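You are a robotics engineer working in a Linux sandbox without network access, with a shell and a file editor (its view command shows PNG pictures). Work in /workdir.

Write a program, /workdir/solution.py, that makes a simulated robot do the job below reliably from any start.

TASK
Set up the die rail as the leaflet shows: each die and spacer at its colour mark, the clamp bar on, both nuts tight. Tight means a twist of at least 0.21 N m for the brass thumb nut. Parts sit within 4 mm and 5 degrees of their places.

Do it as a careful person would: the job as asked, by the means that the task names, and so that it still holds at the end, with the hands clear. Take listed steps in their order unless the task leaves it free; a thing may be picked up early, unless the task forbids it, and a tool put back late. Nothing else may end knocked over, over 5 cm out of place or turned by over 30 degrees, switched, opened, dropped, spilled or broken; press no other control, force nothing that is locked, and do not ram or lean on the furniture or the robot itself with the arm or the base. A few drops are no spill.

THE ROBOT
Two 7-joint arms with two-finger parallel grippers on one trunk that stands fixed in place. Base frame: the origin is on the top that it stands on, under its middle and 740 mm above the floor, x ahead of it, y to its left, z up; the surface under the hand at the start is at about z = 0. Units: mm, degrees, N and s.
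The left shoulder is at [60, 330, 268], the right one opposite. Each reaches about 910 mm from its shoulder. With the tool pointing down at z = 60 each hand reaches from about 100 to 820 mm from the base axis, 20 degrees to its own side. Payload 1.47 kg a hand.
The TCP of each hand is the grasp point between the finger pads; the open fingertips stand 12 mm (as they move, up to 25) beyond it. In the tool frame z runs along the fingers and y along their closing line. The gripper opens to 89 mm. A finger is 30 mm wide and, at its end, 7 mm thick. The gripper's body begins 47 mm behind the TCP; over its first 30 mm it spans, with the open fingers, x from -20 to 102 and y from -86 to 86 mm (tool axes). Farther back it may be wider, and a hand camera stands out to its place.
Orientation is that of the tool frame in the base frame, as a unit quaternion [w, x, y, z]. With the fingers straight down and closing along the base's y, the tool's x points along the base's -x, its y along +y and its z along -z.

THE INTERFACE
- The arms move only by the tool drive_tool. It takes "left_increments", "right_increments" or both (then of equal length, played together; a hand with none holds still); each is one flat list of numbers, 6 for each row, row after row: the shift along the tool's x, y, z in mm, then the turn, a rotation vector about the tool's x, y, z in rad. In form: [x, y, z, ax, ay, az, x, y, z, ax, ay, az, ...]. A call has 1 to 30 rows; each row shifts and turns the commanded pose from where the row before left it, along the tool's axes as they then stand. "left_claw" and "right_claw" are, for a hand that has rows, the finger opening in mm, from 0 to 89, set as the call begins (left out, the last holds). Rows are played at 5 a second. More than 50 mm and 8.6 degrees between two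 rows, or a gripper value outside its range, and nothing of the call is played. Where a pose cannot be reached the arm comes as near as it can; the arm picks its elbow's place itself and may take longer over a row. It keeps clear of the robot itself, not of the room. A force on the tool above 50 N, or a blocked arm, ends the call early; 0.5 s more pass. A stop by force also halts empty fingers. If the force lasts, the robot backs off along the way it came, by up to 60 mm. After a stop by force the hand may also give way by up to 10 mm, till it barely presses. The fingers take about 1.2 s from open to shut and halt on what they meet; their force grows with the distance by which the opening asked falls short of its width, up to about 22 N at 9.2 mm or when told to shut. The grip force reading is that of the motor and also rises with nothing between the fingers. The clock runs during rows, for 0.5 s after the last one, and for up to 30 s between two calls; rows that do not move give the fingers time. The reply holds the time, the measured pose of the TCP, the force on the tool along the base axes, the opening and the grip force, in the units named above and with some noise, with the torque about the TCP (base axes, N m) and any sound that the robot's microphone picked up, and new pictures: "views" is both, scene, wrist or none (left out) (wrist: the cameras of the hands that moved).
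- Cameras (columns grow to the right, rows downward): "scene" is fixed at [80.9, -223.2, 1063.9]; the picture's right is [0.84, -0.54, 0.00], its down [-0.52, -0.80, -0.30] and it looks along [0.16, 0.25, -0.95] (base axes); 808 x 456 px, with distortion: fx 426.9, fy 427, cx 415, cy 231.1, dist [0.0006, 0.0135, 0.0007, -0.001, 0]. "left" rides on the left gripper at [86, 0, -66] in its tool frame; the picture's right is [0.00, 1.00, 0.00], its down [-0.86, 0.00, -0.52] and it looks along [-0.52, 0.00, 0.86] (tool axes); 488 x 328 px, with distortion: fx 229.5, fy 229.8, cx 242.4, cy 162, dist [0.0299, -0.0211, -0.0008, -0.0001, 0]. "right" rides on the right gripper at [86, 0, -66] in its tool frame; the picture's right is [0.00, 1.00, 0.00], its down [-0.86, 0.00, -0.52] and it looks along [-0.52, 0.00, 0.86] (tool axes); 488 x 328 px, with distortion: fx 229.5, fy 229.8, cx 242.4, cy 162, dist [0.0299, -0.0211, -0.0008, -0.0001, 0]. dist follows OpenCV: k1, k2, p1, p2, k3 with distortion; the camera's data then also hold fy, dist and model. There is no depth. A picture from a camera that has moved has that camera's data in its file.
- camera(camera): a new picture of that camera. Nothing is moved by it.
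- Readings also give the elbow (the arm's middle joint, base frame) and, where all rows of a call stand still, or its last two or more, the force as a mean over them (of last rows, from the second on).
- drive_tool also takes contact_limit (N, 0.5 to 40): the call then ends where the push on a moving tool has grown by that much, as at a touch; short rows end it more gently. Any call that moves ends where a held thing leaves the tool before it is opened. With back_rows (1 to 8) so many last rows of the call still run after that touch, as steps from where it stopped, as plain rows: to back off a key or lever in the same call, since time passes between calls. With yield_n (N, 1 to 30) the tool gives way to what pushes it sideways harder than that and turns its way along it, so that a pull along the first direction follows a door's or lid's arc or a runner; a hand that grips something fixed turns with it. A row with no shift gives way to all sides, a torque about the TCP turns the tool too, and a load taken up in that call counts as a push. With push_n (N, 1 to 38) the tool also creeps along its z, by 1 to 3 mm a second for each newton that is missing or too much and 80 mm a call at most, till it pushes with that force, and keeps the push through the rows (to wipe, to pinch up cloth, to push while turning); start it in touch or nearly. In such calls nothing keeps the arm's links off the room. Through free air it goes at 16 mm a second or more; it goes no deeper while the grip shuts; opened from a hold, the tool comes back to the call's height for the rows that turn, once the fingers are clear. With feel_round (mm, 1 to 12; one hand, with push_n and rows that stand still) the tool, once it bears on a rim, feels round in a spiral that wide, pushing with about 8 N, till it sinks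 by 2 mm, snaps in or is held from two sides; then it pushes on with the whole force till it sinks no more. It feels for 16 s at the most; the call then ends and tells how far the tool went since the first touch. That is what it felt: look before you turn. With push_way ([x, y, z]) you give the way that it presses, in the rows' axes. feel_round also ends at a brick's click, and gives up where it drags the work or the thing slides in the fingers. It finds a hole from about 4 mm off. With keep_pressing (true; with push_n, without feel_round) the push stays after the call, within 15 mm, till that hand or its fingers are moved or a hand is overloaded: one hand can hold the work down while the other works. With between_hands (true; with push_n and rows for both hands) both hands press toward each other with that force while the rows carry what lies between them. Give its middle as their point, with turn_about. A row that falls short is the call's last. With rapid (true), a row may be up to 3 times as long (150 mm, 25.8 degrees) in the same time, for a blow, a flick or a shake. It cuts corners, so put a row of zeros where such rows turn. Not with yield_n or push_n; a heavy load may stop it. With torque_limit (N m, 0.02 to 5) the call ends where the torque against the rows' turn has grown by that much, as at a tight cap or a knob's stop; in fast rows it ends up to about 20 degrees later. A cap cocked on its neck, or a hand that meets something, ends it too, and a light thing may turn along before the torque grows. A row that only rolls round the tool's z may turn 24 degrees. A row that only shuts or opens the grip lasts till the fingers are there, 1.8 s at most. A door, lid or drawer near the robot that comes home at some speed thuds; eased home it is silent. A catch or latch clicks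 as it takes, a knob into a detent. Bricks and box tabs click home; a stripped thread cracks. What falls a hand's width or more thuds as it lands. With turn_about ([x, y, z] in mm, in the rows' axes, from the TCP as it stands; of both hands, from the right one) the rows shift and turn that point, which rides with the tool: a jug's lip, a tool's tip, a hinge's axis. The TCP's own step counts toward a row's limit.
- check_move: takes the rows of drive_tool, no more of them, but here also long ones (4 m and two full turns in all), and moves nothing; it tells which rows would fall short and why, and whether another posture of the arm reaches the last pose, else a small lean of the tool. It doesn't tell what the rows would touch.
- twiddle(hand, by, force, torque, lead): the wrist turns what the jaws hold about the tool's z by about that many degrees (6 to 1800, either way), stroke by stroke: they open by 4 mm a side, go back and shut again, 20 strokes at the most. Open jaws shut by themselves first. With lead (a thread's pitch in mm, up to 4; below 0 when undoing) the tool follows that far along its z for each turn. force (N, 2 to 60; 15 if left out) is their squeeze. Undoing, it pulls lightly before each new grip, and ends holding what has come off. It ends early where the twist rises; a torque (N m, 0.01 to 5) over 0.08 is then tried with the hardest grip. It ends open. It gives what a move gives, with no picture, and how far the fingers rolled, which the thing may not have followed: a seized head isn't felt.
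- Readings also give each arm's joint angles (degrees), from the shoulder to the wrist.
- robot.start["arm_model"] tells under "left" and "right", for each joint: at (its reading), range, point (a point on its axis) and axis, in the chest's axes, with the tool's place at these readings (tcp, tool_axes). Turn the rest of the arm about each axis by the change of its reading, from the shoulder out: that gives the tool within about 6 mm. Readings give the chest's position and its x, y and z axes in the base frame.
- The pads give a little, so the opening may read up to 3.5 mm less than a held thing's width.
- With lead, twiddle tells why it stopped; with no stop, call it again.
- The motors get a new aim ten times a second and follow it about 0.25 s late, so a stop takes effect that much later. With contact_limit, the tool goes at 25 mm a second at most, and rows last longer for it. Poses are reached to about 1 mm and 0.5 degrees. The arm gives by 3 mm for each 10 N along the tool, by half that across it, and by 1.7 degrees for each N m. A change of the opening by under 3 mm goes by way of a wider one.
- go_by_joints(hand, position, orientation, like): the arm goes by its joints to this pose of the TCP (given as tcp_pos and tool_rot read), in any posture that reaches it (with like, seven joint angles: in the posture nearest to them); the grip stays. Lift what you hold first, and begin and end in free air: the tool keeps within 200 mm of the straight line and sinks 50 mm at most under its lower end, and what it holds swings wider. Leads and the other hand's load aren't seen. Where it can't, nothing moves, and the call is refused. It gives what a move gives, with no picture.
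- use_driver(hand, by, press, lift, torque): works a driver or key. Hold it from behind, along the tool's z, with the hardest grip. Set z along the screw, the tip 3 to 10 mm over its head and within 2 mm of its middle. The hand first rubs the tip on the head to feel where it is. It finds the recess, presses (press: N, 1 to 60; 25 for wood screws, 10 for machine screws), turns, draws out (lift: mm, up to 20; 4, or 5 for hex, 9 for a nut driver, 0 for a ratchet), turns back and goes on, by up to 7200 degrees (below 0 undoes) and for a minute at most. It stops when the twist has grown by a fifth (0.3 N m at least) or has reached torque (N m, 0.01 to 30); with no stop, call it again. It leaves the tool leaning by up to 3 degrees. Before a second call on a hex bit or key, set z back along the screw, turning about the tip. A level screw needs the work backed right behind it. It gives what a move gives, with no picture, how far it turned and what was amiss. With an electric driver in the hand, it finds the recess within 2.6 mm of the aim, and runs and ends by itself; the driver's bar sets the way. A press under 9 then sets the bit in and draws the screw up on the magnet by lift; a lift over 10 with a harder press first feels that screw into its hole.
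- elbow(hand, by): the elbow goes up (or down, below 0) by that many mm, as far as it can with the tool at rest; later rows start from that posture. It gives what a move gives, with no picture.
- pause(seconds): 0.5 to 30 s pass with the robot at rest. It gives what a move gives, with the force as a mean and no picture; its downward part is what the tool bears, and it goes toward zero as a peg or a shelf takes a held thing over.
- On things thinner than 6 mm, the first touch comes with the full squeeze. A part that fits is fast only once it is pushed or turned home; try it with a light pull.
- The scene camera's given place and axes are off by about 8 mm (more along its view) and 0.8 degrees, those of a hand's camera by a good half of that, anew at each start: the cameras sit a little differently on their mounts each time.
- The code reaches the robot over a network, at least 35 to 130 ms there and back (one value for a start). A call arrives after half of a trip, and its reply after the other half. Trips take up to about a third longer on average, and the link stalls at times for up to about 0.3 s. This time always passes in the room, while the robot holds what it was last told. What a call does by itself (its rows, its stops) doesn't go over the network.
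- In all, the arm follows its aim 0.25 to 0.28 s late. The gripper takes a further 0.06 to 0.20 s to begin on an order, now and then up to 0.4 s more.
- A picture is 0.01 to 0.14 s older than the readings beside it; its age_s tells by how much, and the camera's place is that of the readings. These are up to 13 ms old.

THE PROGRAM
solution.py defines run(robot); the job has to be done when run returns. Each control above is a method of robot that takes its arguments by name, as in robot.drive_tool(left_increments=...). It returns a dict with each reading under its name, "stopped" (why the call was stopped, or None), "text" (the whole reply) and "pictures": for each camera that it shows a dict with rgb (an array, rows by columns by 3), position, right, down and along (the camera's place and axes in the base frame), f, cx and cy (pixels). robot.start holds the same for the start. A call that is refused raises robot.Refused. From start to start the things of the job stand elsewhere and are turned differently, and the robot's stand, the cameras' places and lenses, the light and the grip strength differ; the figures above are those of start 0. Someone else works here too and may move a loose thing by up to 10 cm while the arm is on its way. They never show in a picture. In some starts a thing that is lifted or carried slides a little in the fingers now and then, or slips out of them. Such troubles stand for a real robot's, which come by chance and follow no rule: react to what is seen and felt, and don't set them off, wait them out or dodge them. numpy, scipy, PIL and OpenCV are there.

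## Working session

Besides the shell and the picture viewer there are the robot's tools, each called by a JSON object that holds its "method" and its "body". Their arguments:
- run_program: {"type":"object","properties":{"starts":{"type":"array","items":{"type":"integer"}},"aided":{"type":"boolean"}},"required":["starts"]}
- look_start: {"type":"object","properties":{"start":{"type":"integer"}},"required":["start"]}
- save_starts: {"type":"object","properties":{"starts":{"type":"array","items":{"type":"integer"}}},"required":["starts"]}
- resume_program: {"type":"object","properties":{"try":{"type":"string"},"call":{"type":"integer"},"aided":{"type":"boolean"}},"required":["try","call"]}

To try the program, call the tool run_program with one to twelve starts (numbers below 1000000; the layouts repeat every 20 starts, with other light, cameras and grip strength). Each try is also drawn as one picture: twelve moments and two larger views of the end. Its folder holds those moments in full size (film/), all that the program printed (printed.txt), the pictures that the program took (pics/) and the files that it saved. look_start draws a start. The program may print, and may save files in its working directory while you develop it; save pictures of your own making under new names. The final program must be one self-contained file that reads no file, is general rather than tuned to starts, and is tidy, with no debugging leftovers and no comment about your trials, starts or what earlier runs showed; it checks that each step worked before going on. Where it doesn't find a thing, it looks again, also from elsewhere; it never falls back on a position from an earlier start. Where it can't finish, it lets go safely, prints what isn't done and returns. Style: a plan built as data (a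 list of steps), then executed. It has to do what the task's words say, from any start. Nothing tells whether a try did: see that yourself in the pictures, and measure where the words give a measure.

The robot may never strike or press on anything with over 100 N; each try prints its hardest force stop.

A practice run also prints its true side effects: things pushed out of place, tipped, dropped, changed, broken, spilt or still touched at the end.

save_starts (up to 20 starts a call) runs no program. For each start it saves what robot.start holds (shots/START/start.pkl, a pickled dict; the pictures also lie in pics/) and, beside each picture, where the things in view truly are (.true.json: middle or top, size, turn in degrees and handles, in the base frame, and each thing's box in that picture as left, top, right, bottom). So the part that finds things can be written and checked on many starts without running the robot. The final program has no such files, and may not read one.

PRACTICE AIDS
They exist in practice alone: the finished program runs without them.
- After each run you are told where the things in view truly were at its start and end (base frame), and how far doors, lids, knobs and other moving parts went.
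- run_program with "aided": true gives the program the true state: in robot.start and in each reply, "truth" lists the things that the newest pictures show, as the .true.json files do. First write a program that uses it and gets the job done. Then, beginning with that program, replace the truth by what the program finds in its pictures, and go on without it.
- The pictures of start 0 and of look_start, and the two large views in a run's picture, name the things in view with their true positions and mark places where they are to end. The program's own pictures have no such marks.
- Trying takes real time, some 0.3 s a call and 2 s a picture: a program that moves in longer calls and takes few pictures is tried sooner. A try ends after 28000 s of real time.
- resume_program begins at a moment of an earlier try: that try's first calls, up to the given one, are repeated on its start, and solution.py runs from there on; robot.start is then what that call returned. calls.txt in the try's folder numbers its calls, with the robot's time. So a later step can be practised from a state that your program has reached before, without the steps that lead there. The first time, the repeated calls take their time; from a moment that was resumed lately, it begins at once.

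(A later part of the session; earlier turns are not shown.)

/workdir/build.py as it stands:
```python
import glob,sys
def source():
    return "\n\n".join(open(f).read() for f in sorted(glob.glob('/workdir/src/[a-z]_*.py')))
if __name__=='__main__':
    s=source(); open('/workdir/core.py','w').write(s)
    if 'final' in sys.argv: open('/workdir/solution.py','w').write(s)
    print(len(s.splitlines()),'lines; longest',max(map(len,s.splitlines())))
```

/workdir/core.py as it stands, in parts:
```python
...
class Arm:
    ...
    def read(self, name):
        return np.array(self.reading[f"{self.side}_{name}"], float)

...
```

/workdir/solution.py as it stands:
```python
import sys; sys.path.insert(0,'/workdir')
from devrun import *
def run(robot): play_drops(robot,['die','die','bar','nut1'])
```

```bash
cd /workdir; cat src/e_*.py src/f_*.py
```

```text
# ---------------------------------------------------------------- matching shapes

class Evidence:
    """What some pictures say about the poses of one shape, with the other things standing where they are."""

    def __init__(self, views, shape, others):
        self.views, self.shape, self.others = views, shape, others
        materials, self.layer = np.unique(shape.skin[3], return_inverse=True)
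        self.sharp, self.blurred = [], {}
        for view in views:
            depth, behind = view.render(others)
            usual = np.full(depth.shape, -9, np.float32)
            for index in np.unique(behind):
                where = cv2.resize(cv2.dilate(np.uint8(behind == index), None), view.size)
                usual = np.where(where, np.maximum(usual, view.likeness(MATERIALS[index])), usual)
            unclear = np.isin(behind, [MATERIALS.index("any"), MATERIALS.index("paper")])
            trust = cv2.resize(np.float32(1 - unclear), view.size)
            odds = [np.tanh((view.likeness(name) - usual) / 4) * trust * (name != "any") for name in materials]
            odds = [np.minimum(each, 3 * each) if shape is LEAFLET else each for each in odds]
            self.sharp.append((depth, np.vstack(odds).astype(np.float32), view.grain()))

    def maps(self, blur):
        """Each view's depth, the odds for the shape's materials, and edges, blurred by so many pixels."""
        if blur not in self.blurred:
            self.blurred = {blur: [(depth, cv2.GaussianBlur(odds, (0, 0), blur),
                                    cv2.GaussianBlur(grain, (0, 0), blur) * (0.6 + 0.4 * blur))
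                                   for depth, odds, grain in self.sharp]}
        return self.blurred[blur]

    def terms(self, poses, blur, count):
        """For each pose: the area in view, how much of it has the right colours, and the length of matching edges."""
        shape, shuffle = self.shape, np.random.default_rng(0).permutation
        skin, rim = shuffle(len(shape.skin[0]))[:count], shuffle(len(shape.outline[0]))[:count]
        points, normals, areas = (np.float32(part[skin]) for part in shape.skin[:3])
        areas *= np.where(np.isin(shape.skin[3][skin], list(dict(ROW))), 2.5, 1)
        pieces, ways, lengths = (np.float32(shape.outline[i][rim]) for i in (0, 1, 4))
        skin_shows, rim_shows = shape.sights[0][:, skin], shape.sights[1][:, rim]
        middles = apply(poses, shape.middle)
        result = np.zeros((3, len(poses)))
        for view, (depth, odds, grain) in zip(self.views, self.maps(blur)):
            framed = np.flatnonzero(view.frames(middles, -0.8 * shape.radius))
            for rows in np.array_split(framed, 1 + len(framed) * count // 60000) if len(framed) else ():
                lens = np.float32(view.projection @ poses[rows]).transpose(1, 0, 2)
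                eyes = np.float32(np.einsum("nab,na->nb", poses[rows, :3, :3], view.eye - poses[rows, :3, 3]))
                sector = ((eyes - shape.middle) @ DIRECTIONS.T).argmax(1)

                def look_up(places):
                    u, v, z = lens[..., :3] @ places.T + lens[..., 3:]
                    z = np.maximum(z, 20)
                    u, v = u / z, v / z
                    return u, v, z, cv2.remap(depth, u, v, cv2.INTER_NEAREST) + 3 > z

                u, v, z, free = look_up(points)
                facing = np.maximum(eyes @ normals.T - (points * normals).sum(1), 0)
                weight = facing * areas * (free & skin_shows[sector]) * (4e4 / (z * z * z))
                votes = cv2.remap(odds, u, v + np.float32(self.layer[skin] * len(depth)), cv2.INTER_LINEAR)
                result[:2, rows] += weight.sum(1), (weight * votes).sum(1)

                u, v, z, free = look_up(pieces)
                du, dv, dz = lens[..., :3] @ ways.T
                du, dv = du - u * dz, dv - v * dz
                edges = cv2.remap(grain, u, v, cv2.INTER_LINEAR)
                along = ((du * du - dv * dv) * edges[..., 0] + 2 * du * dv * edges[..., 1]) / (np.hypot(du, dv) + 1)
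                result[2, rows] += (along * lengths * (free & rim_shows[sector]) * (175 / (z * z))).sum(1)
        return result * np.array([[len(shape.skin[0]) / len(skin)]] * 2 + [[len(shape.outline[0]) / len(rim)]])

    def score(self, poses, blur=0.7, count=400):
        _, colours, edges = self.terms(poses, blur, count)
        sunk = np.maximum(0, -1 - apply(poses, self.shape.corners)[..., 2].min(-1))
        return (colours + 3 * edges) * np.exp(-sunk / 25)

    def merit(self, poses):
        """The score, lessened where the shape would hang in the air or reach into another thing."""
        points = apply(poses, self.shape.cloud)
        gap = np.minimum(clearance(self.others, points), points[..., 2].min(-1))
        return self.score(poses) * (1 - 0.03 * np.clip(abs(gap) - 2, 0, 5))

    def agreement(self, poses, blur=0.7, count=600):
        """The mean vote on what shows of the shape, from -1 to 1; near 0 if little of it shows."""
        area, colours, _ = self.terms(poses, blur, count)
        return colours / (area + 0.03 * self.shape.skin[2].sum())

    def conviction(self, pose):
        """The agreement in colours, counted more or less by how well the edges match; black shows them less."""
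        area, _, edges = self.terms(pose[None], 0.7, 600)[:, 0]
        fair = (1.8 if "black" in self.shape.skin[3] else 3.7) * np.sqrt(area + 1)
        return self.agreement(pose[None])[0] * np.clip(edges / fair, 0, 2)

    def weighted(self, poses, blur=0.7, count=400):
        """A score for comparing far places, which does not favour the ones that fill more of the pictures."""
        area, colours, edges = self.terms(poses, blur, count)
        return (colours + 3 * edges) / np.sqrt(area + 100) * (colours / (area + 100)).clip(0)

    def best(self, poses, scores, keep, apart):
        """The best poses that differ from each other by so many mm or degrees."""
        chosen = []
        middles = apply(poses, self.shape.middle)
        while len(chosen) < keep and np.isfinite(scores.max()):
            chosen.append(scores.argmax())
            agree = np.einsum("nab,tab->nt", poses[:, :3, :3], (poses[chosen[-1]] @ self.shape.twins)[:, :3, :3]).max(1)
            scores[(norm(middles - middles[chosen[-1]], axis=1) < apart[0])
                   & (agree > 1 + 2 * np.cos(np.radians(apart[1])) - 1e-6)] = -np.inf
        return poses[chosen]

    def climb(self, poses, spread, blurs=(2, 2, 2, 1.2, 1.2, 1.2, 0.7, 0.7), basis=np.eye(6), count=150):
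        """Improve each pose by ever smaller random steps; returns the poses, best first, and their scores."""
        random = np.random.default_rng(1)
        for i, blur in enumerate(blurs):
            steps = random.normal(size=(len(poses), 48, len(basis))) @ basis * spread * 0.72 ** i
            steps[:, 0] = 0
            middles = apply(poses, self.shape.middle)
            trials = nudge(poses[:, None], steps, middles[:, None])
            ranks = np.argsort(-self.score(trials.reshape(-1, 4, 4), blur, count).reshape(len(poses), -1))[:, :5]
            poses = nudge(poses, np.array([0.4, 0.25, 0.15, 0.12, 0.08]) @ np.take_along_axis(
                steps, ranks[..., None], 1), middles)
        scores = self.score(poses)
        return poses[np.argsort(-scores)], np.sort(scores)[::-1]

    def polish(self, pose, basis=np.eye(6)):
        pivot = apply(pose, self.shape.middle)
        steps = fit_edges(self.views, self.shape, [depth for depth, *_ in self.sharp],
                          lambda trial, _: nudge(pose, trial @ basis, pivot), np.full(len(basis), 2.0))
        return nudge(pose, steps @ basis, pivot)


ON_TABLE = np.eye(6)[2:5]       # the steps that leave a thing standing as it does


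def spread_out(attitudes, places, yaws):
    return (shift(places)[:, None, None] @ turn(Z, yaws)[:, None] @ attitudes).reshape(-1, 4, 4)


def find_large(evidence, places, yaws):
    """The pose of a large thing that stands upright near one of these places."""
    poses = spread_out(evidence.shape.rests[:1], places, yaws)
    poses = poses[np.argsort(-evidence.score(poses, 4, 30))[:2500]]
    poses = evidence.best(poses, evidence.weighted(poses, 4, 200), 6, (40, 10))
    basis = np.eye(6)[2:] if evidence.shape is BAR else ON_TABLE
    for blurs in (4, 4, 4), (2, 2, 2, 1.2, 1.2, 1.2, 0.7, 0.7):
        poses = evidence.climb(poses, np.array([0, 0, 2.5, 8, 8, 4]), blurs, basis, 300)[0]
        poses = evidence.best(poses, evidence.weighted(poses), 2, (5, 2))
    return evidence.polish(poses[0], basis)


def find_place(evidence, places):
    """The likeliest middle of a small part, among these places."""
    shape = evidence.shape
    poses = np.vstack([spread_out(shape.rests[[0]], places, [0, 45, 90, 135]),
                       spread_out(shape.rests[[2]], places, [0, 90])])
    poses = evidence.best(poses, evidence.score(poses, 3, 36), 6, (45, 180))
    poses = evidence.climb(poses, np.array([15, 15, 15, 4, 4, 4]), count=80)[0]
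    return apply(poses[evidence.weighted(poses).argmax()], shape.middle)


def find_attitude(evidence, middle, reaches=(7, 4)):
    """The pose and merit of a small part, resting on the table or in any attitude, its middle near a point."""
    shape, spread = evidence.shape, np.array([7, 7, 7, 3, 3, 3])
    places = middle * (1, 1, 0) + grid(range(-10, 11, 5), range(-10, 11, 5), [0])
    resting = [spread_out(rest[None], places, np.arange(0, 360, 15)) for rest in shape.rests]
    resting = np.vstack([evidence.best(poses, evidence.score(poses, 2, 80), 3, (30, 25)) for poses in resting])
    found = resting = evidence.climb(resting, spread, basis=ON_TABLE)[0]
    tilts = grid([0, 34, 68, 103, 140, 180], [0] if shape is NUT else [0, -35, 35, 70])
    attitudes = turn(Y, tilts[:, 1]) @ turn(X, tilts[:, 0]) @ shift(-shape.middle)
    for i, reach in enumerate(reaches):
        places = middle + reach * np.vstack([np.zeros(3), np.eye(3), -np.eye(3)])
        poses = spread_out(attitudes, places, np.arange(7 * i, 360, 15))
        poses = evidence.best(poses, evidence.score(poses, 2, 80), 10, (30, 25))
        found = np.vstack([found, evidence.climb(poses, spread)[0]])
        middle = apply(found[evidence.merit(found).argmax()], shape.middle)
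    poses = evidence.best(found, evidence.merit(found), 5, (2, 6))
    poses = np.vstack([resting[:1], evidence.climb(poses, spread / 2, (1.2, 1.2, 0.7, 0.7, 0.7), count=300)[0]])
    merits = evidence.merit(poses)
    return poses[merits.argmax()], merits.max()


def settled(shape, pose):
    """The pose set exactly upright if it nearly is; a nut shows its lean less clearly than the other things."""
    if lean(pose) > (9 if shape is NUT else 2.5):
        return pose
    return nudge(pose, np.r_[unit(np.cross(pose[:3, 2], Z)) * lean(pose), 0, 0, 0], apply(pose, shape.middle))
# ---------------------------------------------------------------- finding the things

# For the left hand, mirrored for the right: (x, y, yaw, pitch) of looks at the table, and
# (x on the rail, yaw, pitch, distance) of looks at the rail.
TABLE_LOOKS = [(380, 520, -90, -25), (200, 360, -120, -22), (470, 200, -90, -28), (220, 60, -90, -25)]
RAIL_LOOKS = [(-70, -90, -5, 200), (-40, 180, -10, 230), (-20, 0, -15, 230)]
CONVINCING = 0.42               # a shape in its true pose agrees with the pictures better than this
UNMISTAKABLE = 0.65             # no wrong shape agrees this well, save the white die: its label looks like steel


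class Scene(Mover):
    """Finds the things and keeps track of where they are."""

    def __init__(self, robot):
        super().__init__(robot)
        self.table, self.rail, self.bar = Thing("table", None), Thing("rail", RAIL), Thing("clamp bar", BAR)
        self.large = [self.bar, Thing("leaflet", LEAFLET), Thing("die block", BLOCK), Thing("die block", BLOCK),
                      Thing("bar rest", REST)]
        self.small = [Thing("spacer" if colour == "black" else f"{colour} die", die_shape(colour, length))
                      for colour, length in sorted(ROW, key=lambda entry: -entry[1])]
        self.small += [Thing("thumb nut", NUT), Thing("thumb nut", NUT)]
        self.things += [self.table, self.rail] + self.large + self.small
        self.last_seen = {}

    def snap(self, arm):
        return View(arm, self.other(arm))

    def evidence(self, views, thing):
        return Evidence(views, thing.shape, self.known(thing))

    def table_places(self, step_x, step_y, border=10):
        (x0, y0, _), (x1, y1, _) = self.table.shape.hull.low + border, self.table.shape.hull.high - border
        return grid(np.arange(x0, x1, step_x), np.arange(y0, y1, step_y), [0])

    def look(self, arm, target, yaw, pitch, distance):
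        """A list with the picture of a point from about this direction; empty if the arm cannot get there."""
        yaws, pitches, distances = grid(range(-180, 180, 15), [0, -12, 12, -24], [0, 50]).T
        try:
            self.go_to_one(arm, aiming(np.array(target, float), yaw + yaws, pitch + pitches, distance + distances),
                           abs(yaws) / 30 + abs(pitches) / 12 + distances / 40)
        except Trouble:
            return []
        return [self.snap(arm)]

    def look_over_table(self, swerve=0):
        return [view for arm, s in zip(self.arms, (1, -1)) for x, y, yaw, pitch in TABLE_LOOKS[::s]
                for view in self.look(arm, (x, s * y, 0), s * (yaw + swerve), pitch, 420)]

    def look_closely(self, target, earlier=(), distance=190):
        """A picture of a point along a free line of sight, from another side than the earlier pictures."""
        yaws, pitches, further = grid(range(-180, 180, 15), [-3, -15, 9, -27], [0, 50]).T
        goals = aiming(target, yaws, pitches, distance + further)
        sights = unit((goals @ MOUNT)[:, :3, 3] - target)
        around = [thing for thing in self.known() if thing not in self.small or norm(thing.middle - target) > 15]
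        costs = (abs(pitches + 3) / 12 + further / 40 + np.maximum(
            0, 15 - clearance(around, target + sights[:, None] * np.arange(25, 180, 10)[:, None])) / 6)
        for view in earlier:
            costs += 15 * np.maximum(0, sights @ unit(view.eye - target) - 0.64)
        for arm in sorted(self.arms, key=lambda arm: norm(arm.chain.points[0] - target)):
            try:
                self.go_to_one(arm, goals, costs + norm(twist(goals @ inv(arm.pose)), axis=1) / 250)
                return self.snap(arm)
            except Trouble:
                continue
        raise Trouble("no hand gets a look at it")

    def look_round(self, target, distance=190):
        first = self.look_closely(target, (), distance)
        return first, self.look_closely(target, [first], distance)

    def survey(self):
        """Find the rail, calibrate the cameras on it, and find all else."""
        views = self.look_over_table(0 if self.rail.pose is None else 40)
        self.rail.pose = find_rail(views)
        if self.rail.pose is None:
            views += self.look_over_table(-40)
            self.rail.pose = find_rail(views)
        if self.rail.pose is None:
            raise Trouble("the rail's colour marks were not found")
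        for arm, s in zip(self.arms[::-1], (-1, 1)):
            for x, yaw, pitch, distance in RAIL_LOOKS:
                views += self.look(arm, apply(self.rail.pose, np.array([s * x, -35, SEAT])), s * yaw, pitch, distance)
        calibrate(views, self.arms, self.rail, self.known(self.rail))
        self.table.shape, self.table.pose = find_table(views), np.eye(4)
        self.find_missing(views)
        self.search()

    def missing(self, things=None):
        return [thing for thing in things or self.things if thing.pose is None]

    def forget(self, thing, path=None):
        """Note that a thing has to be looked for: near its last place, or along the path where it fell."""
        self.last_seen[thing] = (thing.middle[None] if path is None else path) * (1, 1, 0)
        thing.pose, thing.views, thing.fitted = None, (), False

    def search(self):
        """Find what is missing: first round the places where it was, then all over the table."""
        for thing in self.missing():
            if thing.pose is None and thing in self.last_seen:
                path = self.last_seen[thing]
                length = norm(np.diff(path, axis=0), axis=1).sum()
                spots = path[np.linspace(0, len(path) - 1, int(1.6 + length / 200)).astype(int)]
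                views = []
                for spot in spots:
                    with suppress(Trouble):
                        views += self.look_round(spot, 300)
                if views:
                    self.find_missing(views, path)
        for swerve in (40, -40):
            if self.missing():
                self.find_missing(self.look_over_table(swerve))
        if self.missing():
            raise Trouble("not found: " + ", ".join(thing.name for thing in self.missing()))

    def find_missing(self, views, near=None):
        """Pick out the missing things in pictures from afar; the small ones are then looked at closely."""
        for thing in self.missing(self.large):
            evidence = self.evidence(views, thing)
            if near is None:
                places, yaws = self.table_places(11, 30), twist(self.rail.pose)[2] + np.arange(-24, 25, 6)
            else:
                places, yaws = near[0] + grid(range(-132, 133, 12), range(-132, 133, 12), [0]), np.arange(0, 360, 6)
            pose = find_large(evidence, places + 7 * Z * (thing is self.bar), yaws)
            if evidence.agreement(pose[None])[0] > CONVINCING:
                thing.pose = pose
        places = self.table_places(12, 12) + 4 * Z
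        tall = [thing for thing in self.known() if thing.shape in (TRUNK, LEAFLET)]
        places = places[(clearance(tall, places[:, None] + grid([0], [-45, 0, 45], [30])) > 5) & (places[:, 0] > 10)]
        bases = [thing for thing in self.known() if thing.fitted or thing not in self.small]
        for inside, top in (4, 10), (22, SEAT), (50, SEAT - TANG + DIE_TOP):
            places[clearance(bases, places[:, None] * (1, 1, 0) + inside * Z) < 0, 2] = top
        places = places if near is None else places[norm(places[:, None] - near, axis=2).min(1) < 220]
        for thing in self.missing(self.small) * 3:
            if thing.pose is None:
                place = find_place(self.evidence(views, thing), places)
                places = places[norm((places - place)[:, :2], axis=1) > 20]
                self.identify(place, thing)

    def identify(self, place, guess):
        """Look closely at a place, and note which part lies there, if any: a missing one, or a die that was moved."""
        try:
            views = self.look_round(place)
        except Trouble:
            return
        candidates, matches = {}, []
        for thing in [guess] + self.missing(self.small) + [thing for thing in self.small if "die" in thing.name]:
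            if not thing.fitted:
                candidates.setdefault(thing.shape, thing)
        for thing in candidates.values():
            evidence = self.evidence(views, thing)
            pose, merit = find_attitude(evidence, place)
            matches.append((merit, evidence.conviction(pose), thing, settled(thing.shape, evidence.polish(pose))))
            if evidence.agreement(pose[None])[0] > UNMISTAKABLE and "white" not in thing.shape.skin[3]:
                break
        _, conviction, thing, pose = max(matches, key=lambda match: match[0])
        if conviction > CONVINCING:
            thing.pose, thing.views = pose, views

    def is_gone(self, thing, view):
        """Whether a picture that shows enough of a thing's place shows it gone from there."""
        area, colours, _ = self.evidence([view], thing).terms(thing.pose[None], 0.7, 600)[:, 0]
        return area > 0.15 * thing.shape.skin[2].sum() and colours < -0.05 * area

    def has_drifted(self, thing, view):
        evidence = self.evidence([view], thing)
        poses, scores = evidence.climb(thing.pose[None], np.array([0, 0, 5, 4, 4, 0]), basis=ON_TABLE)
        drift = norm(apply(poses[0], thing.shape.corners) - apply(thing.pose, thing.shape.corners), axis=1).mean()
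        return drift > 3 and scores[0] > 1.15 * evidence.score(thing.pose[None])[0]

    def check_round(self, view, target):
        """Make sure that a thing and the loose things round it are still where they were seen."""
        moved = [thing for thing in self.known() if thing in self.large + self.small and not thing.fitted
                 and clearance([thing], target.middle[None], cap=131.0) < 130
                 and (self.is_gone(thing, view) or thing is target and self.has_drifted(thing, view))]
        for thing in moved:
            self.forget(thing)
        if moved:
            raise Trouble("no longer in its place: " + ", ".join(thing.name for thing in moved))
```

```bash
cd /workdir; cat src/g_*.py src/h_*.py
```

```text
# ---------------------------------------------------------------- grips

CRUISE = 92.0                   # the height at which hands and their loads are clear of the low things
AWKWARD = 12.0                  # the cost of a way that is worth avoiding
STEEPEST = 62.0                 # how far a hand may lean from the vertical


class Grips:
    """All the ways to pinch a shape: the tool's poses in its frame, the widths, and where the pads touch."""

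    def __init__(self, shape):
        points, normals, areas, _ = shape.skin
        rows = []
        for closing, angle in itertools.product([0] if shape is NUT else [0, 90], range(0, 360, 15)):
            axes = shift(shape.middle) @ turn(Z, closing) @ turn(Y, angle) @ DOWN
            skin, cloud = apply(inv(axes), points), apply(inv(axes), shape.cloud)
            facing = abs(normals @ axes[:3, 1]) > 0.99
            for side, tip in grid(np.linspace(-10, 10, 9), range(-13, min(21, int(cloud[:, 2].min()) + 46), 3)):
                half = abs(cloud[(abs(cloud[:, 0] - side) < PAD + 2.5) & (cloud[:, 2] < tip + 2.5), 1]).max(initial=0)
                touch = facing & (abs(skin[:, 0] - side) < PAD) & (skin[:, 2] < tip) & (abs(skin[:, 1]) > half - 0.5)
                area = areas[touch].sum() * (4 if shape in (NUT, BAR) else 1)
                if area > 260 and half < 33:
                    lever = np.average(skin[touch], 0, areas[touch])
                    rows += [(twin @ axes @ shift(side, 0, tip - fingertip(2 * half)), round(2 * half), lever, side,
                              500 / area + abs(side - lever[0]) / 12) for twin in shape.twins]
        self.poses, self.widths, self.levers, self.sides, self.costs = map(np.array, zip(*rows))
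        self.shape = shape

    def costs_at(self, pose, steepest):
        """How awkward each grip is with the shape in this attitude; infinite if the hand meets the table."""
        tools = pose @ self.poses
        leans = 180 - lean(tools)
        torques = abs(np.cross(self.levers, tools[:, 2, :3])[:, 1]) * self.shape.radius / 400
        costs = np.where(leans < steepest, 3 * (leans / steepest) ** 2 + torques, np.inf)
        for width in np.unique(self.widths):
            rows = np.flatnonzero((self.widths == width) & (leans < steepest))
            costs[rows[apply(tools[rows], gripper(width).corners)[..., 2].min(-1) < 2]] = np.inf
        return costs


grips_of = lru_cache(None)(Grips)


def backed(tool, by=45):
    return tool @ shift(0, 0, -by)


def raised(tool, cloud):
    """The pose straight above from which these points are at the cruising height."""
    return shift(np.maximum(15, CRUISE - apply(tool, cloud)[..., 2].min(-1))[..., None] * Z) @ tool


@dataclass
class Way:
    """How one arm takes a thing and brings it to a goal."""
    cost: float
    arm: Arm
    thing: Thing
    grip: np.ndarray            # the tool's pose in the thing's frame
    width: int
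    goal: np.ndarray
    openings: tuple             # of the fingers, as they come and as they leave
    joints: tuple               # of the arm, at the thing and at the goal


class Planner(Scene):
    """Chooses grips, and places on the table where a part can be put down to be gripped anew."""

    def __init__(self, robot):
        super().__init__(robot)
        self.failed = []        # arms, and poses of their tools, where a try did not work
        self.taken_from = None  # the pose of the last thing that was picked up

    def site_room(self, thing, tools, width):
        """For each of the tool's poses at a thing: the fingers' best opening, and the clearance then."""
        def room_along(paths, opening):
            return self.hand_room(np.stack(paths, 1), gripper(opening).cloud, thing, cap=8.0).min(1)

        room = room_along([shift(0, 0, up) @ tools for up in (0, 12, 30, 60)], width)
        away = [backed(tools, by) for by in (0, 15, 30, 45)] + [shift(0, 0, 25) @ backed(tools)]
        spares = np.array([7, 11, 16])
        rooms = np.minimum(room, [room_along(away, width + spare) for spare in spares])
        best = np.minimum(rooms, spares[:, None] / 2 - 0.1 * rooms).argmax(0)
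        return width + spares[best], np.minimum(rooms, spares[:, None] / 2)[best, range(len(tools))]

    def way_with(self, arms, thing, grip, width, goals, goal_costs):
        """The cheapest way with this grip, or None; and whether the hand has room for it at all."""
        tools = np.vstack([thing.pose[None], goals]) @ grip
        for sites in tools[:1], tools[1::1 + len(goals) // 16]:
            if min(self.hand_room(sites, gripper(opening).cloud, thing, cap=2.0).max()
                   for opening in (width + 7, width)) < 1.5:
                return None, False
        for sites in tools[:1], tools:
            openings, room = self.site_room(thing, sites, width)
            if room[0] < 1.5:
                return None, False
        free = np.flatnonzero(room >= 1.5)
        if len(free) < 2:
            return None, False
        ways, cloud = [], gripper(width).cloud
        passed = np.array([tools[free], raised(backed(tools[free]), cloud), shift(0, 0, CRUISE) @ tools[free]])
        for arm in arms:
            if np.isinf(self.reach(arm, passed[0, :1], cloud, passed[1:, :1], tightest=24)[1][0]):
                continue
            joints, costs = self.reach(arm, passed[0], cloud, passed[1:], tightest=24)
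            costs += np.r_[0, goal_costs][free] + 4 / room[free] + abs(joints - joints[0]).max(1) / 150
            for culprit, failed in self.failed:
                unlike = abs(tools[free] - failed)[:, :3]
                costs += (1 + 2 * (culprit is arm)) / np.exp(unlike[..., 3].max(1) / 30 + unlike[..., :3].max((1, 2)))
            i = 1 + costs[1:].argmin()
            if np.isfinite(costs[0] + costs[i]) and all(map(arm.may_reach, [*passed[::-1, 0], *passed[::-1, i]])):
                ways.append(Way(costs[0] + costs[i], arm, thing, grip, width, goals[free[i] - 1],
                                tuple(openings[free[[0, i]]]), tuple(joints[[0, i]])))
        return min(ways, key=lambda way: way.cost, default=None), True

    def plan(self, thing, goals, goal_costs=None, steepest=STEEPEST, centred=False):
        """The best way to bring a thing to one of these poses, which differ only along the table; or None."""
        grips = grips_of(thing.shape)
        costs = grips.costs + grips.costs_at(thing.pose, STEEPEST) + grips.costs_at(goals[0], steepest)
        costs[centred & (grips.sides != 0)] = np.inf
        tools = thing.pose @ grips.poses
        goal_costs = np.zeros(len(goals)) if goal_costs is None else goal_costs
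        ways, tried = [], np.zeros(len(costs))
        for i in np.argsort(costs)[:np.isfinite(costs).sum()]:
            if len(ways) == 10 or (ways and costs[i] + 1 > min(way.cost for way in ways)):
                break
            if tried[i] < 2:
                way, roomy = self.way_with(self.arms, thing, grips.poses[i], grips.widths[i], goals, goal_costs)
                tried[abs(tools[:, :3, :3] - tools[i, :3, :3]).max((1, 2)) < 0.01] += roomy * (1 if way else 2)
                ways += [replace(way, cost=way.cost + costs[i])] if way else []
        return min(ways, key=lambda way: way.cost, default=None)

    def free_poses(self, thing, rest, arms):
        """Poses in a resting attitude on open stretches of the table in easy reach of these arms, and their costs."""
        others = self.known(thing, self.table)
        places = self.table_places(20, 20, border=45)
        places = places[places[:, 0] > 130]
        room = clearance(others, places[:, None] + grid([0], [0], [10, 60]), cap=130.0)
        distances = np.array([norm((places - arm.chain.points[0])[:, :2], axis=1) for arm in self.arms])
        strains = ((distances - 430) / 150) ** 2
        bother = ((130 - room) / 40 + norm(places - thing.middle, axis=1) / 300
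                  + 5 * np.exp(-norm(places, axis=1) / 150) + np.maximum(0, 290 - distances.min(0)) / 25)
        costs, spots = bother + strains[[arm in arms for arm in self.arms]].sum(0), []
        for ranking in costs, costs, costs, *(bother + strains):
            if (room > 40).any():
                spots.append(np.where(room > 40, ranking, np.inf).argmin())
                room[norm(places - places[spots[-1]], axis=1) < 110] = 0
        yaws = np.arange(0, 360, 30)
        poses, costs = spread_out(rest[None], places[spots], yaws), np.repeat(costs[spots], len(yaws))
        free = clearance(others, apply(poses, thing.shape.cloud)) > 15 if spots else []
        return poses[free], costs[free]

    def handiest(self, point):
        """The arm that works most easily at a point."""
        return min(self.arms, key=lambda arm: abs(norm((point - arm.chain.points[0])[:2]) - 465))

    def plan_turnover(self, thing, goal):
        """A way to put a part on the open table, nearer to upright or within reach of the arm that serves its goal."""
        taker, server = self.handiest(thing.middle), self.handiest(goal[:3, 3])
        for rest in sorted(thing.shape.rests, key=lean):
            goals, costs = self.free_poses(thing, rest, [taker] if lean(thing.pose) > 20 else [taker, server])
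            if len(goals) and (way := self.plan(thing, goals, costs)):
                return way

    def plan_set_down(self, arm):
        """A way to put an arm's load down with the grip that it has: the bar where it was, a part on the open table."""
        thing = arm.load
        choices = [(self.taken_from[None], np.zeros(1))] if thing is self.bar else [
            (poses @ twin, costs) for rest in sorted(thing.shape.rests, key=lean)
            for poses, costs in [self.free_poses(thing, rest, [arm])] for twin in thing.shape.twins[:2]]
        thing.pose = arm.pose @ arm.hold
        for goals, costs in choices:
            if len(goals) and (way := self.way_with([arm], thing, inv(arm.hold), arm.width, goals, costs)[0]):
                return way
        raise Trouble(f"no place to put the {thing.name} down")
# ---------------------------------------------------------------- picking and placing

class Handler(Planner):
    """Picks things up, carries them and puts them down."""

    def hover(self, arm, goal, joints):
        self.travel(arm, goal, arm.chain.solve(goal[None], joints)[0][0])

    def take(self, way):
        arm, thing, opening = way.arm, way.thing, way.openings[0]
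        self.failed.append((arm, thing.pose @ way.grip))
        self.hover(arm, raised(backed(thing.pose @ way.grip), gripper(WIDE).cloud), way.joints[0])
        arm.move(backed(thing.pose @ way.grip), 5.0, claw=opening, contact_limit=6)
        view = self.snap(arm)
        self.check_round(view, thing)
        basis = np.eye(6) if thing.views else ON_TABLE
        thing.pose = settled(thing.shape, self.evidence((*thing.views, view), thing).polish(thing.pose, basis))
        tool = thing.pose @ way.grip
        arm.move(tool, 5.0, contact_limit=6)
        missed_by = apply(inv(tool), arm.pose[:3, 3]) * (1, 0, 1)
        arm.set_claw(0)
        if not way.width - 5 < arm.opening < way.width + 2.5:
            self.forget(thing)
            raise Trouble(f"the fingers did not close on the {thing.name} as expected")
        arm.load, arm.hold, arm.width = thing, shift(-missed_by) @ inv(way.grip), way.width
        thing.fitted, self.taken_from = False, thing.pose
        arm.move(shift(0, 0, 15) @ tool, 3.0, contact_limit=18)
        arm.move(raised(tool, arm.cloud()), 15.0, may_fall_short=True)
        self.failed.pop()
        self.see_load(arm)

    def see_load(self, arm):
        """Look how the load lies in the fingers. Between the pads it can only swivel and slide, most likely down."""
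        thing, view = arm.load, self.snap(arm)
        evidence, tool, pose = self.evidence([view], thing), arm.pose, arm.pose @ arm.hold
        closing, pads = tool[:3, 1], apply(tool, 15 * Z)
        sideways = unit(np.cross(Z, closing))
        basis = np.array([[*closing, 0, 0, 0], [0, 0, 0, *sideways], [0, 0, 0, *np.cross(sideways, closing)]])
        best = np.zeros(3)
        for blur, steps in ((1.2, grid(range(-24, 25, 4), range(-8, 9, 2), range(-3, 17))),
                            (0.7, grid(range(-3, 4), np.linspace(-1.5, 1.5, 7), np.linspace(-1.2, 1.2, 9)))):
            steps += best
            poses = nudge(pose, steps @ basis, pads)
            _, colours, edges = evidence.terms(poses, blur, 400)
            scores = (3 * edges + 0.5 * colours) * norm(apply(poses, thing.shape.middle) - view.eye, axis=1) ** 1.5
            best = steps[(scores * np.exp(-abs(steps) @ (0.02, 0.06, 0.01))).argmax()]
        if (abs(best) > (3, 2, 2)).any():
            pose = nudge(pose, best @ basis, pads)
        if thing is self.bar:
            pose = evidence.climb(pose[None], np.full(6, 2.0), basis=np.r_[pose[:3, 2], 0, 0, 0][None])[0][0]
        arm.hold = inv(tool) @ pose

    def carry(self, way):
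        """Bring the load over its goal and check that it can be let down there."""
        arm = way.arm
        self.failed.append((arm, way.goal @ way.grip))
        self.hover(arm, raised(way.goal @ inv(arm.hold), arm.cloud()), way.joints[1])
        self.failed.pop()
        self.see_load(arm)
        if self.site_room(way.thing, (way.goal @ inv(arm.hold))[None], way.width)[1][0] < 0:
            raise Trouble(f"the {way.thing.name} has slid too far in the fingers")

    def height_over(self, arm, goal, usual):
        """How high the load is over a goal. If that is more than usual, the load may have slid and is looked at."""
        if (arm.pose @ arm.hold - goal)[2, 3] > usual:
            self.see_load(arm)
        return (arm.pose @ arm.hold - goal)[2, 3]

    def let_down(self, arm, goal, force=4, free=13):
        """Lower the load until it bears on something; tells how far above the goal that is."""
        tool = goal @ inv(arm.hold)
        if arm.aim[2, 3] < tool[2, 3] + free or not arm.glide(shift(0, 0, free) @ tool, 5.0, contact_limit=5):
            arm.glide(shift(0, 0, -9) @ tool, 1.0, contact_limit=force)
        return self.height_over(arm, goal, 3.5)

    def unload(self, arm):
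        """Note that the load is no longer held, and stays where it is."""
        thing, arm.load = arm.load, None
        thing.pose, thing.views = arm.pose @ arm.hold, ()
        return thing

    def withdraw(self, arm, opening):
        """Open the fingers this far, draw them back, and rise."""
        tool = arm.pose
        arm.set_claw(opening)
        arm.move(backed(tool), 5.0, may_fall_short=True, contact_limit=8)
        arm.move(raised(arm.aim, gripper(WIDE).cloud), may_fall_short=True, claw=WIDE)

    def let_go(self, way):
        self.unload(way.arm)
        self.withdraw(way.arm, way.openings[1])

    def put_on_table(self, way):
        arm, thing = way.arm, way.thing
        self.carry(way)
        if self.let_down(arm, way.goal) > 6:
            self.failed.append((arm, way.goal @ way.grip))
            raise Trouble(f"the {thing.name} met something on its way down")
        self.let_go(way)
        self.forget(thing)
        if thing in self.small:
            self.identify(apply(way.goal, thing.shape.middle), thing)
        self.search()

    def fetch(self, shape, goal, **limits):
        """Bring a thing of this shape over a goal, by way of the table if it has to be turned or handed over."""
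        for turnovers in range(4):
            for arm in self.arms:
                self.park(arm)
            loose = [thing for thing in self.known() if thing.shape is shape and not thing.fitted]
            thing = min(loose, key=lambda thing: norm(thing.middle - goal[:3, 3]))
            direct, by_table = self.plan(thing, goal @ shape.twins, **limits), None
            if not direct or (direct.cost > AWKWARD and not turnovers and thing in self.small):
                by_table = self.plan_turnover(thing, goal)
            if direct and not (by_table and by_table.cost < direct.cost):
                self.take(direct)
                self.carry(direct)
                return direct
            if not by_table:
                self.forget(thing)
                raise Trouble(f"no grip on the {thing.name}")
            self.take(by_table)
            self.put_on_table(by_table)
        raise Trouble(f"the {thing.name} could not be brought into a useful grip")

    def free_hands(self):
        """After a trouble: bring the hands up and clear, and put down what they still hold."""
        for arm in self.arms:
            if arm.load and arm.has_lost_load():
                path = apply(arm.chain.tool(np.linspace(arm.joints_before, arm.joints, 20)), arm.hold[:3, 3])
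                self.forget(self.unload(arm), path)
            arm.aim = arm.pose
            if apply(arm.pose, arm.cloud())[:, 2].min() < CRUISE - 5:
                if arm.load:
                    arm.move(raised(arm.pose, arm.cloud()), 4.0, may_fall_short=True, contact_limit=25)
                else:
                    self.withdraw(arm, arm.opening + 8 * (arm.claw == 0))
            if arm.load:
                self.put_on_table(self.plan_set_down(arm))
            elif arm.claw < WIDE:
                arm.set_claw(WIDE)

    def put_down_here(self):
        """The last resort: lower what is still held until it bears on something, and let go."""
        for arm in self.arms:
            if arm.load:
                arm.aim, height = arm.pose, apply(arm.pose, arm.cloud())[:, 2].min()
                arm.glide(shift(0, 0, -height - 5) @ arm.aim, 4.0, contact_limit=4)
                self.unload(arm)
                self.withdraw(arm, arm.opening + 10)
```

```bash
cd /workdir; cat src/i_*.py; cat devrun.py
```

```text
# ---------------------------------------------------------------- the job

TWIST, LEAST_TWIST = 0.28, 0.23     # N m; a nut is tight from 0.21 on
PITCH, THREAD = 1.25, 2300          # mm for each turn; degrees from the stud's tip down to the bar
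PART_NAMES = ["spacer" if colour == "black" else f"{colour} die" for colour, _ in ROW]


class Job(Handler):
    """The steps of the leaflet. Each one checks its work, and raises Trouble if that is not right."""

    def __init__(self, robot):
        super().__init__(robot)
        self.row, self.nuts = [], {}    # the parts in the slot, in their order; the nuts on the studs

    def on_rail(self, pose):
        return (inv(self.rail.pose) @ pose)[:3, 3]

    def measure(self, thing, arm, axis):
        """Look how far along one of the rail's axes a fitted part sits."""
        view = self.snap(arm)
        if self.is_gone(thing, view):
            self.forget(thing)
            raise Trouble(f"the {thing.name} is not on the rail")
        poses = shift(np.linspace(-9, 9, 73)[:, None] * self.rail.pose[:3, axis]) @ thing.pose
        _, _, edges = self.evidence([view], thing).terms(poses, 0.7, 600)
        thing.pose = poses[edges.argmax()]
        return self.on_rail(thing.pose)[axis]

    def insert(self, arm, place, may_feel):
        """Lower a die or spacer until its tang is in the slot."""
        for _ in range(4):
            arm.move(shift(0, 0, 58) @ place @ inv(arm.hold), 8.0)
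            height = self.let_down(arm, place, force=12)
            if 5 < height < 14 and may_feel:
                arm.press(10, feel_round=3)
                arm.move(shift(0, 0, 3.5) @ arm.pose)
                arm.aim, height = arm.pose, self.height_over(arm, place, 5)
            if height < 5:
                return
            arm.move(shift(0, 0, 58 - height) @ arm.aim, 8.0)
            place = shift((1.8 if height > 14 else -1.5) * self.rail.pose[:3, 0]) @ place
        raise Trouble(f"the {arm.load.name} did not go into the slot")

    def seat(self, index):
        """Put a die or spacer into the slot, a little off its neighbour, and slide it up to its mark."""
        shape, half, along = die_shape(*ROW[index]), ROW[index][1] / 2, self.rail.pose[:3, 0]
        free_from = self.on_rail(self.row[-1].pose)[0] + ROW[index - 1][1] / 2 if index else -STOP
        entry, target = min(free_from + half + 4, (free_from + STOP) / 2), MARKS[index] - 1.6 - 0.15 * index
        way = self.fetch(shape, self.rail.pose @ shift(entry, 0, SEAT - TANG), steepest=16)
        arm, thing, is_last = way.arm, way.thing, index == len(ROW) - 1
        self.insert(arm, way.goal, may_feel=not is_last)
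        if not is_last:
            tool = arm.pose
            arm.move(shift(0, 0, 1.5) @ tool)
            arm.glide(shift((target - self.on_rail(tool @ arm.hold)[0]) * along) @ arm.aim, 1.0, contact_limit=10)
            arm.glide(shift(0, 0, -8) @ arm.aim, 1.0, contact_limit=3)
        self.let_go(way)
        felt = self.on_rail(thing.pose)[0]
        thing.pose = shift((felt - entry) * along) @ way.goal
        if abs(self.measure(thing, arm, 0) - felt) < 2.5:       # the arm is more exact than the camera
            thing.pose = shift((felt - entry) * along) @ way.goal
        off = abs(self.on_rail(thing.pose)[0] - MARKS[index])
        if off > 3.3:
            raise Trouble(f"the {thing.name} is {off:.1f} mm off its mark")
        thing.fitted = True
        self.row.append(thing)

    def lay_bar(self):
        """Lower the bar beside the dies, bring it up to them just over the studs, and thread it on."""
        way = self.fetch(BAR, self.rail.pose @ shift(0, STUD_Y, WALL), steepest=5)
        arm, across = way.arm, self.rail.pose[:3, 1]
        over = shift(0, 0, STUD_TOP - WALL + 5) @ way.goal @ inv(arm.hold)
        arm.move(shift(-4 * across) @ over, 4.0, contact_limit=5)
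        arm.glide(shift(-0.6 * across) @ over, 1.0, contact_limit=5)
        for _ in range(4):
            arm.press(10, feel_round=3)
            if self.height_over(arm, way.goal, 4) < 5.5:
                break
        else:
            raise Trouble("the clamp bar did not go down over the studs")
        self.let_go(way)
        self.bar.pose = way.goal
        if self.measure(self.bar, arm, 2) > WALL + 3:
            raise Trouble("the clamp bar does not lie flat")
        self.bar.pose, self.bar.fitted = way.goal, True

    def put_nut_on(self, side):
        """Set a nut on a stud and feel it onto the stud's tip. The fingers stay on it."""
        way = self.fetch(NUT, self.rail.pose @ shift(side * STUD_X, STUD_Y, STUD_TOP), steepest=5, centred=True)
        arm = way.arm
        arm.glide(shift(0, 0, 5) @ way.goal @ inv(arm.hold), 4.0, contact_limit=4)
        arm.press(8, feel_round=3)
        if self.height_over(arm, way.goal, -1.5) > -1.5:
            raise Trouble("the thumb nut did not find the stud")
        self.unload(arm)
        way.thing.pose, way.thing.fitted = shift(0, 0, -4) @ way.goal, True
        self.nuts[side] = way

    def screw_nut(self, side):
        """Run a nut down until the wrist feels the twist, and look whether it sits on the bar."""
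        if side in self.nuts and self.nuts[side].thing.fitted:
            way = self.nuts[side]
            tool = way.thing.pose @ way.grip
            self.hover(way.arm, raised(backed(tool), gripper(WIDE).cloud), way.joints[1])
            way.arm.move(tool, 4.0, claw=way.openings[1], contact_limit=6)
        else:
            self.put_nut_on(side)
        way = self.nuts[side]
        arm, nut = way.arm, way.thing
        rolled, stopped = 0, None
        while not stopped and rolled < THREAD + 1200:
            torque = TWIST if rolled < THREAD + 600 else LEAST_TWIST
            stopped = arm.call("twiddle", hand=arm.side, by=720, lead=PITCH, torque=torque)
            rolled += max(arm.reading["fingers rolled"], 180)
        arm.aim, arm.claw = arm.pose, arm.opening
        self.withdraw(arm, arm.opening)
        nut.pose = shift(0, 0, WALL + BAR_TOP + 3 - STUD_TOP) @ way.goal
        if self.measure(nut, arm, 2) > WALL + BAR_TOP + 2:
            raise Trouble("the thumb nut is not down on the bar")
        if not stopped or "torque asked" not in stopped:
            raise Trouble("the thumb nut did not come tight")

    def stand_back(self):
        for arm in self.arms:
            self.park(arm)

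    def recover(self):
        self.free_hands()
        if self.table.pose is not None:
            self.search()


# ---------------------------------------------------------------- the plan

ATTEMPTS = 8
PLAN = ([("find the rail and the parts", "survey", ())]
        + [(f"seat part {i + 1}, the {name}", "seat", (i,)) for i, name in enumerate(PART_NAMES)]
        + [("lay the clamp bar on", "lay_bar", ()),
           ("screw the first nut tight", "screw_nut", (-1,)),
           ("screw the second nut tight", "screw_nut", (1,)),
           ("bring the hands clear", "stand_back", ())])


def perform(job, words, action, arguments):
    """Try a step until it has worked; tells whether it did."""
    for attempt in range(ATTEMPTS):
        try:
            if attempt:
                job.recover()
            getattr(job, action)(*arguments)
            return True
        except Trouble as trouble:
            print(f"{words}: {trouble}")
    return False


def run(robot):
    job = Job(robot)
    for number, step in enumerate(PLAN):
        if not perform(job, *step):
            print("Not done: " + "; ".join(words for words, *_ in PLAN[number:]))
            for wind_up in job.free_hands, job.put_down_here, job.stand_back:
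                with suppress(Trouble):
                    wind_up()
            return
    print("The die rail is set up.")
"""Development only: run the job with logging, checkpoints and comparison with the truth."""
import sys,os,pickle,time,traceback,glob,json; sys.path.insert(0,'/workdir')
import core
from core import *
import rec
np.set_printoptions(precision=2,suppress=True,linewidth=200)
SHAPES={'bar':BAR,'nut':NUT,'rail':RAIL,'block':BLOCK,'rest':REST,'leaf':LEAFLET,'trunk':TRUNK,**{c:die_shape(c,l) for c,l in ROW}}
class P(pickle.Pickler):
    def persistent_id(s,o):
        if isinstance(o,rec.Rec): return 'robot'
        if isinstance(o,Shape):
            for k,v in SHAPES.items():
                if v is o: return k
class U(pickle.Unpickler):
    def persistent_load(s,k): return s.robot if k=='robot' else SHAPES[k]
def save(job,name):
    for t in job.things:
        for v in t.views: v.__dict__.pop('tints',None)
    with open(name,'wb') as f: P(f).dump(job.__dict__)
def restore(name,robot,cls):
    with open(name,'rb') as f: u=U(f); u.robot=robot; d=u.load()
    job=cls.__new__(cls); job.__dict__.update(d); job.r=robot
    return job
def shape_of(name):
    if 'marked' in name: return SHAPES[name.split('-')[0]]
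    return {'gap spacer':SHAPES['black'],'brass thumb nut':NUT,'clamp bar':BAR,'bar rest':REST,'die block':BLOCK,'leaflet':LEAFLET}.get(name)
TRUST=True
class Dev(Job):
    def __init__(s,r): s.r=r; super().__init__(r)
    def vs(s,thing,pose=None):
        pose=thing.pose if pose is None else pose
        if pose is None: return thing.name+' ?'
        m=apply(pose,thing.shape.middle); y=np.degrees(np.arctan2(pose[1,0],pose[0,0])); txt='%s at %s yaw %.1f lean %.1f'%(thing.name,m.round(1),y,lean(pose))
        c=[t for t in s.r.truth if shape_of(t['name']) is thing.shape]
        if c: t=min(c,key=lambda t:norm(m-t['centre'])); txt+=' | err %s dyaw %.1f tilt %s'%((m-t['centre']).round(1),(y-t['yaw']+90)%180-90,t['tilt'])
        return txt
    def snap(s,arm):
        v=super().snap(arm); s.lastview=v; return v
    def identify(s,place,guess):
        before=s.missing(); super().identify(place,guess); new=[t for t in before if t.pose is not None]
        s.r.p('IDENT',place.round(),guess.name,'->',[s.vs(t) for t in new])
    def is_gone(s,thing,view):
        m=super().is_gone(thing,view); ev=s.evidence([view],thing); a,c,e=ev.terms(thing.pose[None],.7,600)[:,0]
        if m or (a>.15*thing.shape.skin[2].sum() and c<.35*a): s.r.p('GONE' if m else 'weak',s.vs(thing),'area %.2f vote %.2f'%(a/thing.shape.skin[2].sum(),c/(a+1)))
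        return m
    def has_drifted(s,thing,view):
        m=super().has_drifted(thing,view)
        if m: s.r.p('DRIFTED',s.vs(thing))
        return m
    def take(s,w):
        s.r.p('TAKE',s.vs(w.thing),'%s c%.1f w%d open%s lean %d>%d g%s'%(w.arm.side,w.cost,w.width,np.array(w.openings),180-lean(w.thing.pose@w.grip),180-lean(w.goal@w.grip),(w.grip[:3,3]+w.grip[:3,2]*fingertip(w.width)).round(1)),'goal',w.goal[:3,3]); super().take(w)
    def keep_hand(s,arm,view,tag):
        c=[t for t in s.r.truth if shape_of(t['name']) is arm.load.shape]; m=apply(arm.pose@arm.hold,arm.load.shape.middle)
        t=min(c,key=lambda t:norm(m-t['centre'])) if c else None
        view.__dict__.pop('tints',None)
        with open('hand_%d_%s.pkl'%(s.r.n,tag),'wb') as f: P(f).dump(dict(view=view,hold=arm.hold,tool=arm.pose,thing=replace(arm.load,views=()),others=[replace(k,views=()) for k in s.known()],truth=t,width=arm.opening))
    def see_load(s,arm):
        h=arm.hold; super().see_load(arm); h2=arm.hold; arm.hold=h; s.keep_hand(arm,s.lastview,'x'); arm.hold=h2; m=arm.load.shape.middle
        ch=norm(h-h2)>1e-6
        s.r.p('SLID rot %s shift %s'%(twist(h2@inv(h)),apply(h2,m)-apply(h,m)) if ch else 'held',s.vs(arm.load,arm.pose@arm.hold))
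    def measure(s,thing,arm,axis):
        p=thing.pose
        try: m=super().measure(thing,arm,axis)
        finally:
            v=s.lastview; v.__dict__.pop('tints',None)
            with open('meas_%d.pkl'%s.r.n,'wb') as f: P(f).dump(dict(view=v,thing=replace(thing,pose=p,views=()),others=[replace(k,views=()) for k in s.known(thing)],truth=s.r.truth,axis=axis,rail=s.rail.pose))
        s.r.p('MEASURE was %.1f now %.1f'%(s.on_rail(p)[axis],m),s.vs(thing)); return m
    def let_down(s,arm,goal,*a,**k):
        h=super().let_down(arm,goal,*a,**k); s.r.p('DOWN %.1f'%h,'in rail',(inv(s.rail.pose)@arm.pose@arm.hold)[:3,3]); return h
def play(robot,resume=None,first=0,last=99,cls=None,recover=False):
    cls=cls or Dev
    r=rec.Rec(robot); job=restore(resume,r,cls) if resume else cls(r)
    if resume:
        for a in job.arms: a.reading=robot.start
        r.n=int(resume.split('_')[-1][:-4])
    for number,(words,name,args) in list(enumerate(PLAN))[first:last]:
        r.p('STEP',name,args,number)
        for attempt in range(ATTEMPTS):
            try:
                if attempt or recover: recover=False; job.recover()
                getattr(job,name)(*args); break
            except Trouble as e:
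                r.p('TROUBLE',e,[f.name for f in traceback.extract_tb(e.__traceback__)][1:]); print(number,name,args,'trouble:',e); save(job,'fail%d_%d.pkl'%(number,r.n))
            except Exception as e:
                r.p('CRASH',traceback.format_exc()[-1200:]); print('CRASH',name,args,e); save(job,'fail%d_%d.pkl'%(number,r.n)); return job
        else: print('GAVE UP'); r.p('GAVE UP'); return job
        save(job,'ck%d_%d.pkl'%(number+1,r.n))
        if name=='seat': t=job.row[-1]; r.p('SEATED',job.on_rail(t.pose)-(MARKS[args[0]],0,14),job.vs(t))
        if name=='survey':
            for t in job.large: r.p(job.vs(t))
    print('done',round(time.time()-r.t0)); r.p('DONE'); return job

def resumed(robot,f):
    r=rec.Rec(robot); job=restore(f,r,Dev); r.n=int(f.split('_')[-1][:-4])
    for a in job.arms: a.reading=robot.start
    return job

class Dropper(Dev):
    """Practice of the recovery: lets go of chosen loads on their way."""
    drops={}
    def carry(s,way):
        key=('bar' if way.thing is s.bar else 'nut%d'%len(s.nuts) if way.thing.shape is NUT else len(s.row))
        s.pending=s.drops.pop(key,None)
        super().carry(way)
    def travel(s,arm,goal,joints):
        share=getattr(s,'pending',None)
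        if share is None or not arm.load: return super().travel(arm,goal,joints)
        s.pending=None; s.park(s.other(arm)); vias=list(s.route(arm,joints,arm.cloud()))
        for via in vias: arm.swing(via,arm.chain.tool(via))
        start=arm.joints; mid=start+share*(joints-start)
        if share>0: arm.swing(mid,arm.chain.tool(mid))
        s.r.p('INJECT drop',arm.load.name,share,arm.pose[:3,3])
        k=arm.side
        s.r.drive_tool(**{k+'_increments':[0.]*18,k+'_claw':arm.opening+8}); arm.reading=s.r.drive_tool(**{k+'_increments':[0.]*30,k+'_claw':0.})
        thing,arm.load=arm.load,None
        if share<1: arm.swing(joints,goal)
        arm.load=thing; arm.joints_before=start
        raise Trouble('the %s slipped out of the fingers'%thing.name)
def play_drops(robot,keys,**k):
    seed=int(os.getcwd().split('start')[-1].split('_')[0]); g=np.random.default_rng(seed)
    Dropper.drops={(int(g.integers(8)) if key=='die' else key):float(g.choice([0,.3,.6,.8,.9,1.])) for key in keys}
    print(Dropper.drops); return play(robot,cls=Dropper,**k)
```

```bash
cd /workdir; cp solution.py tmp/dev_solution.py; python3 build.py final; python3 -c "import ast;ast.parse(open('solution.py').read())"
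```

```text
1808 lines; longest 120
```

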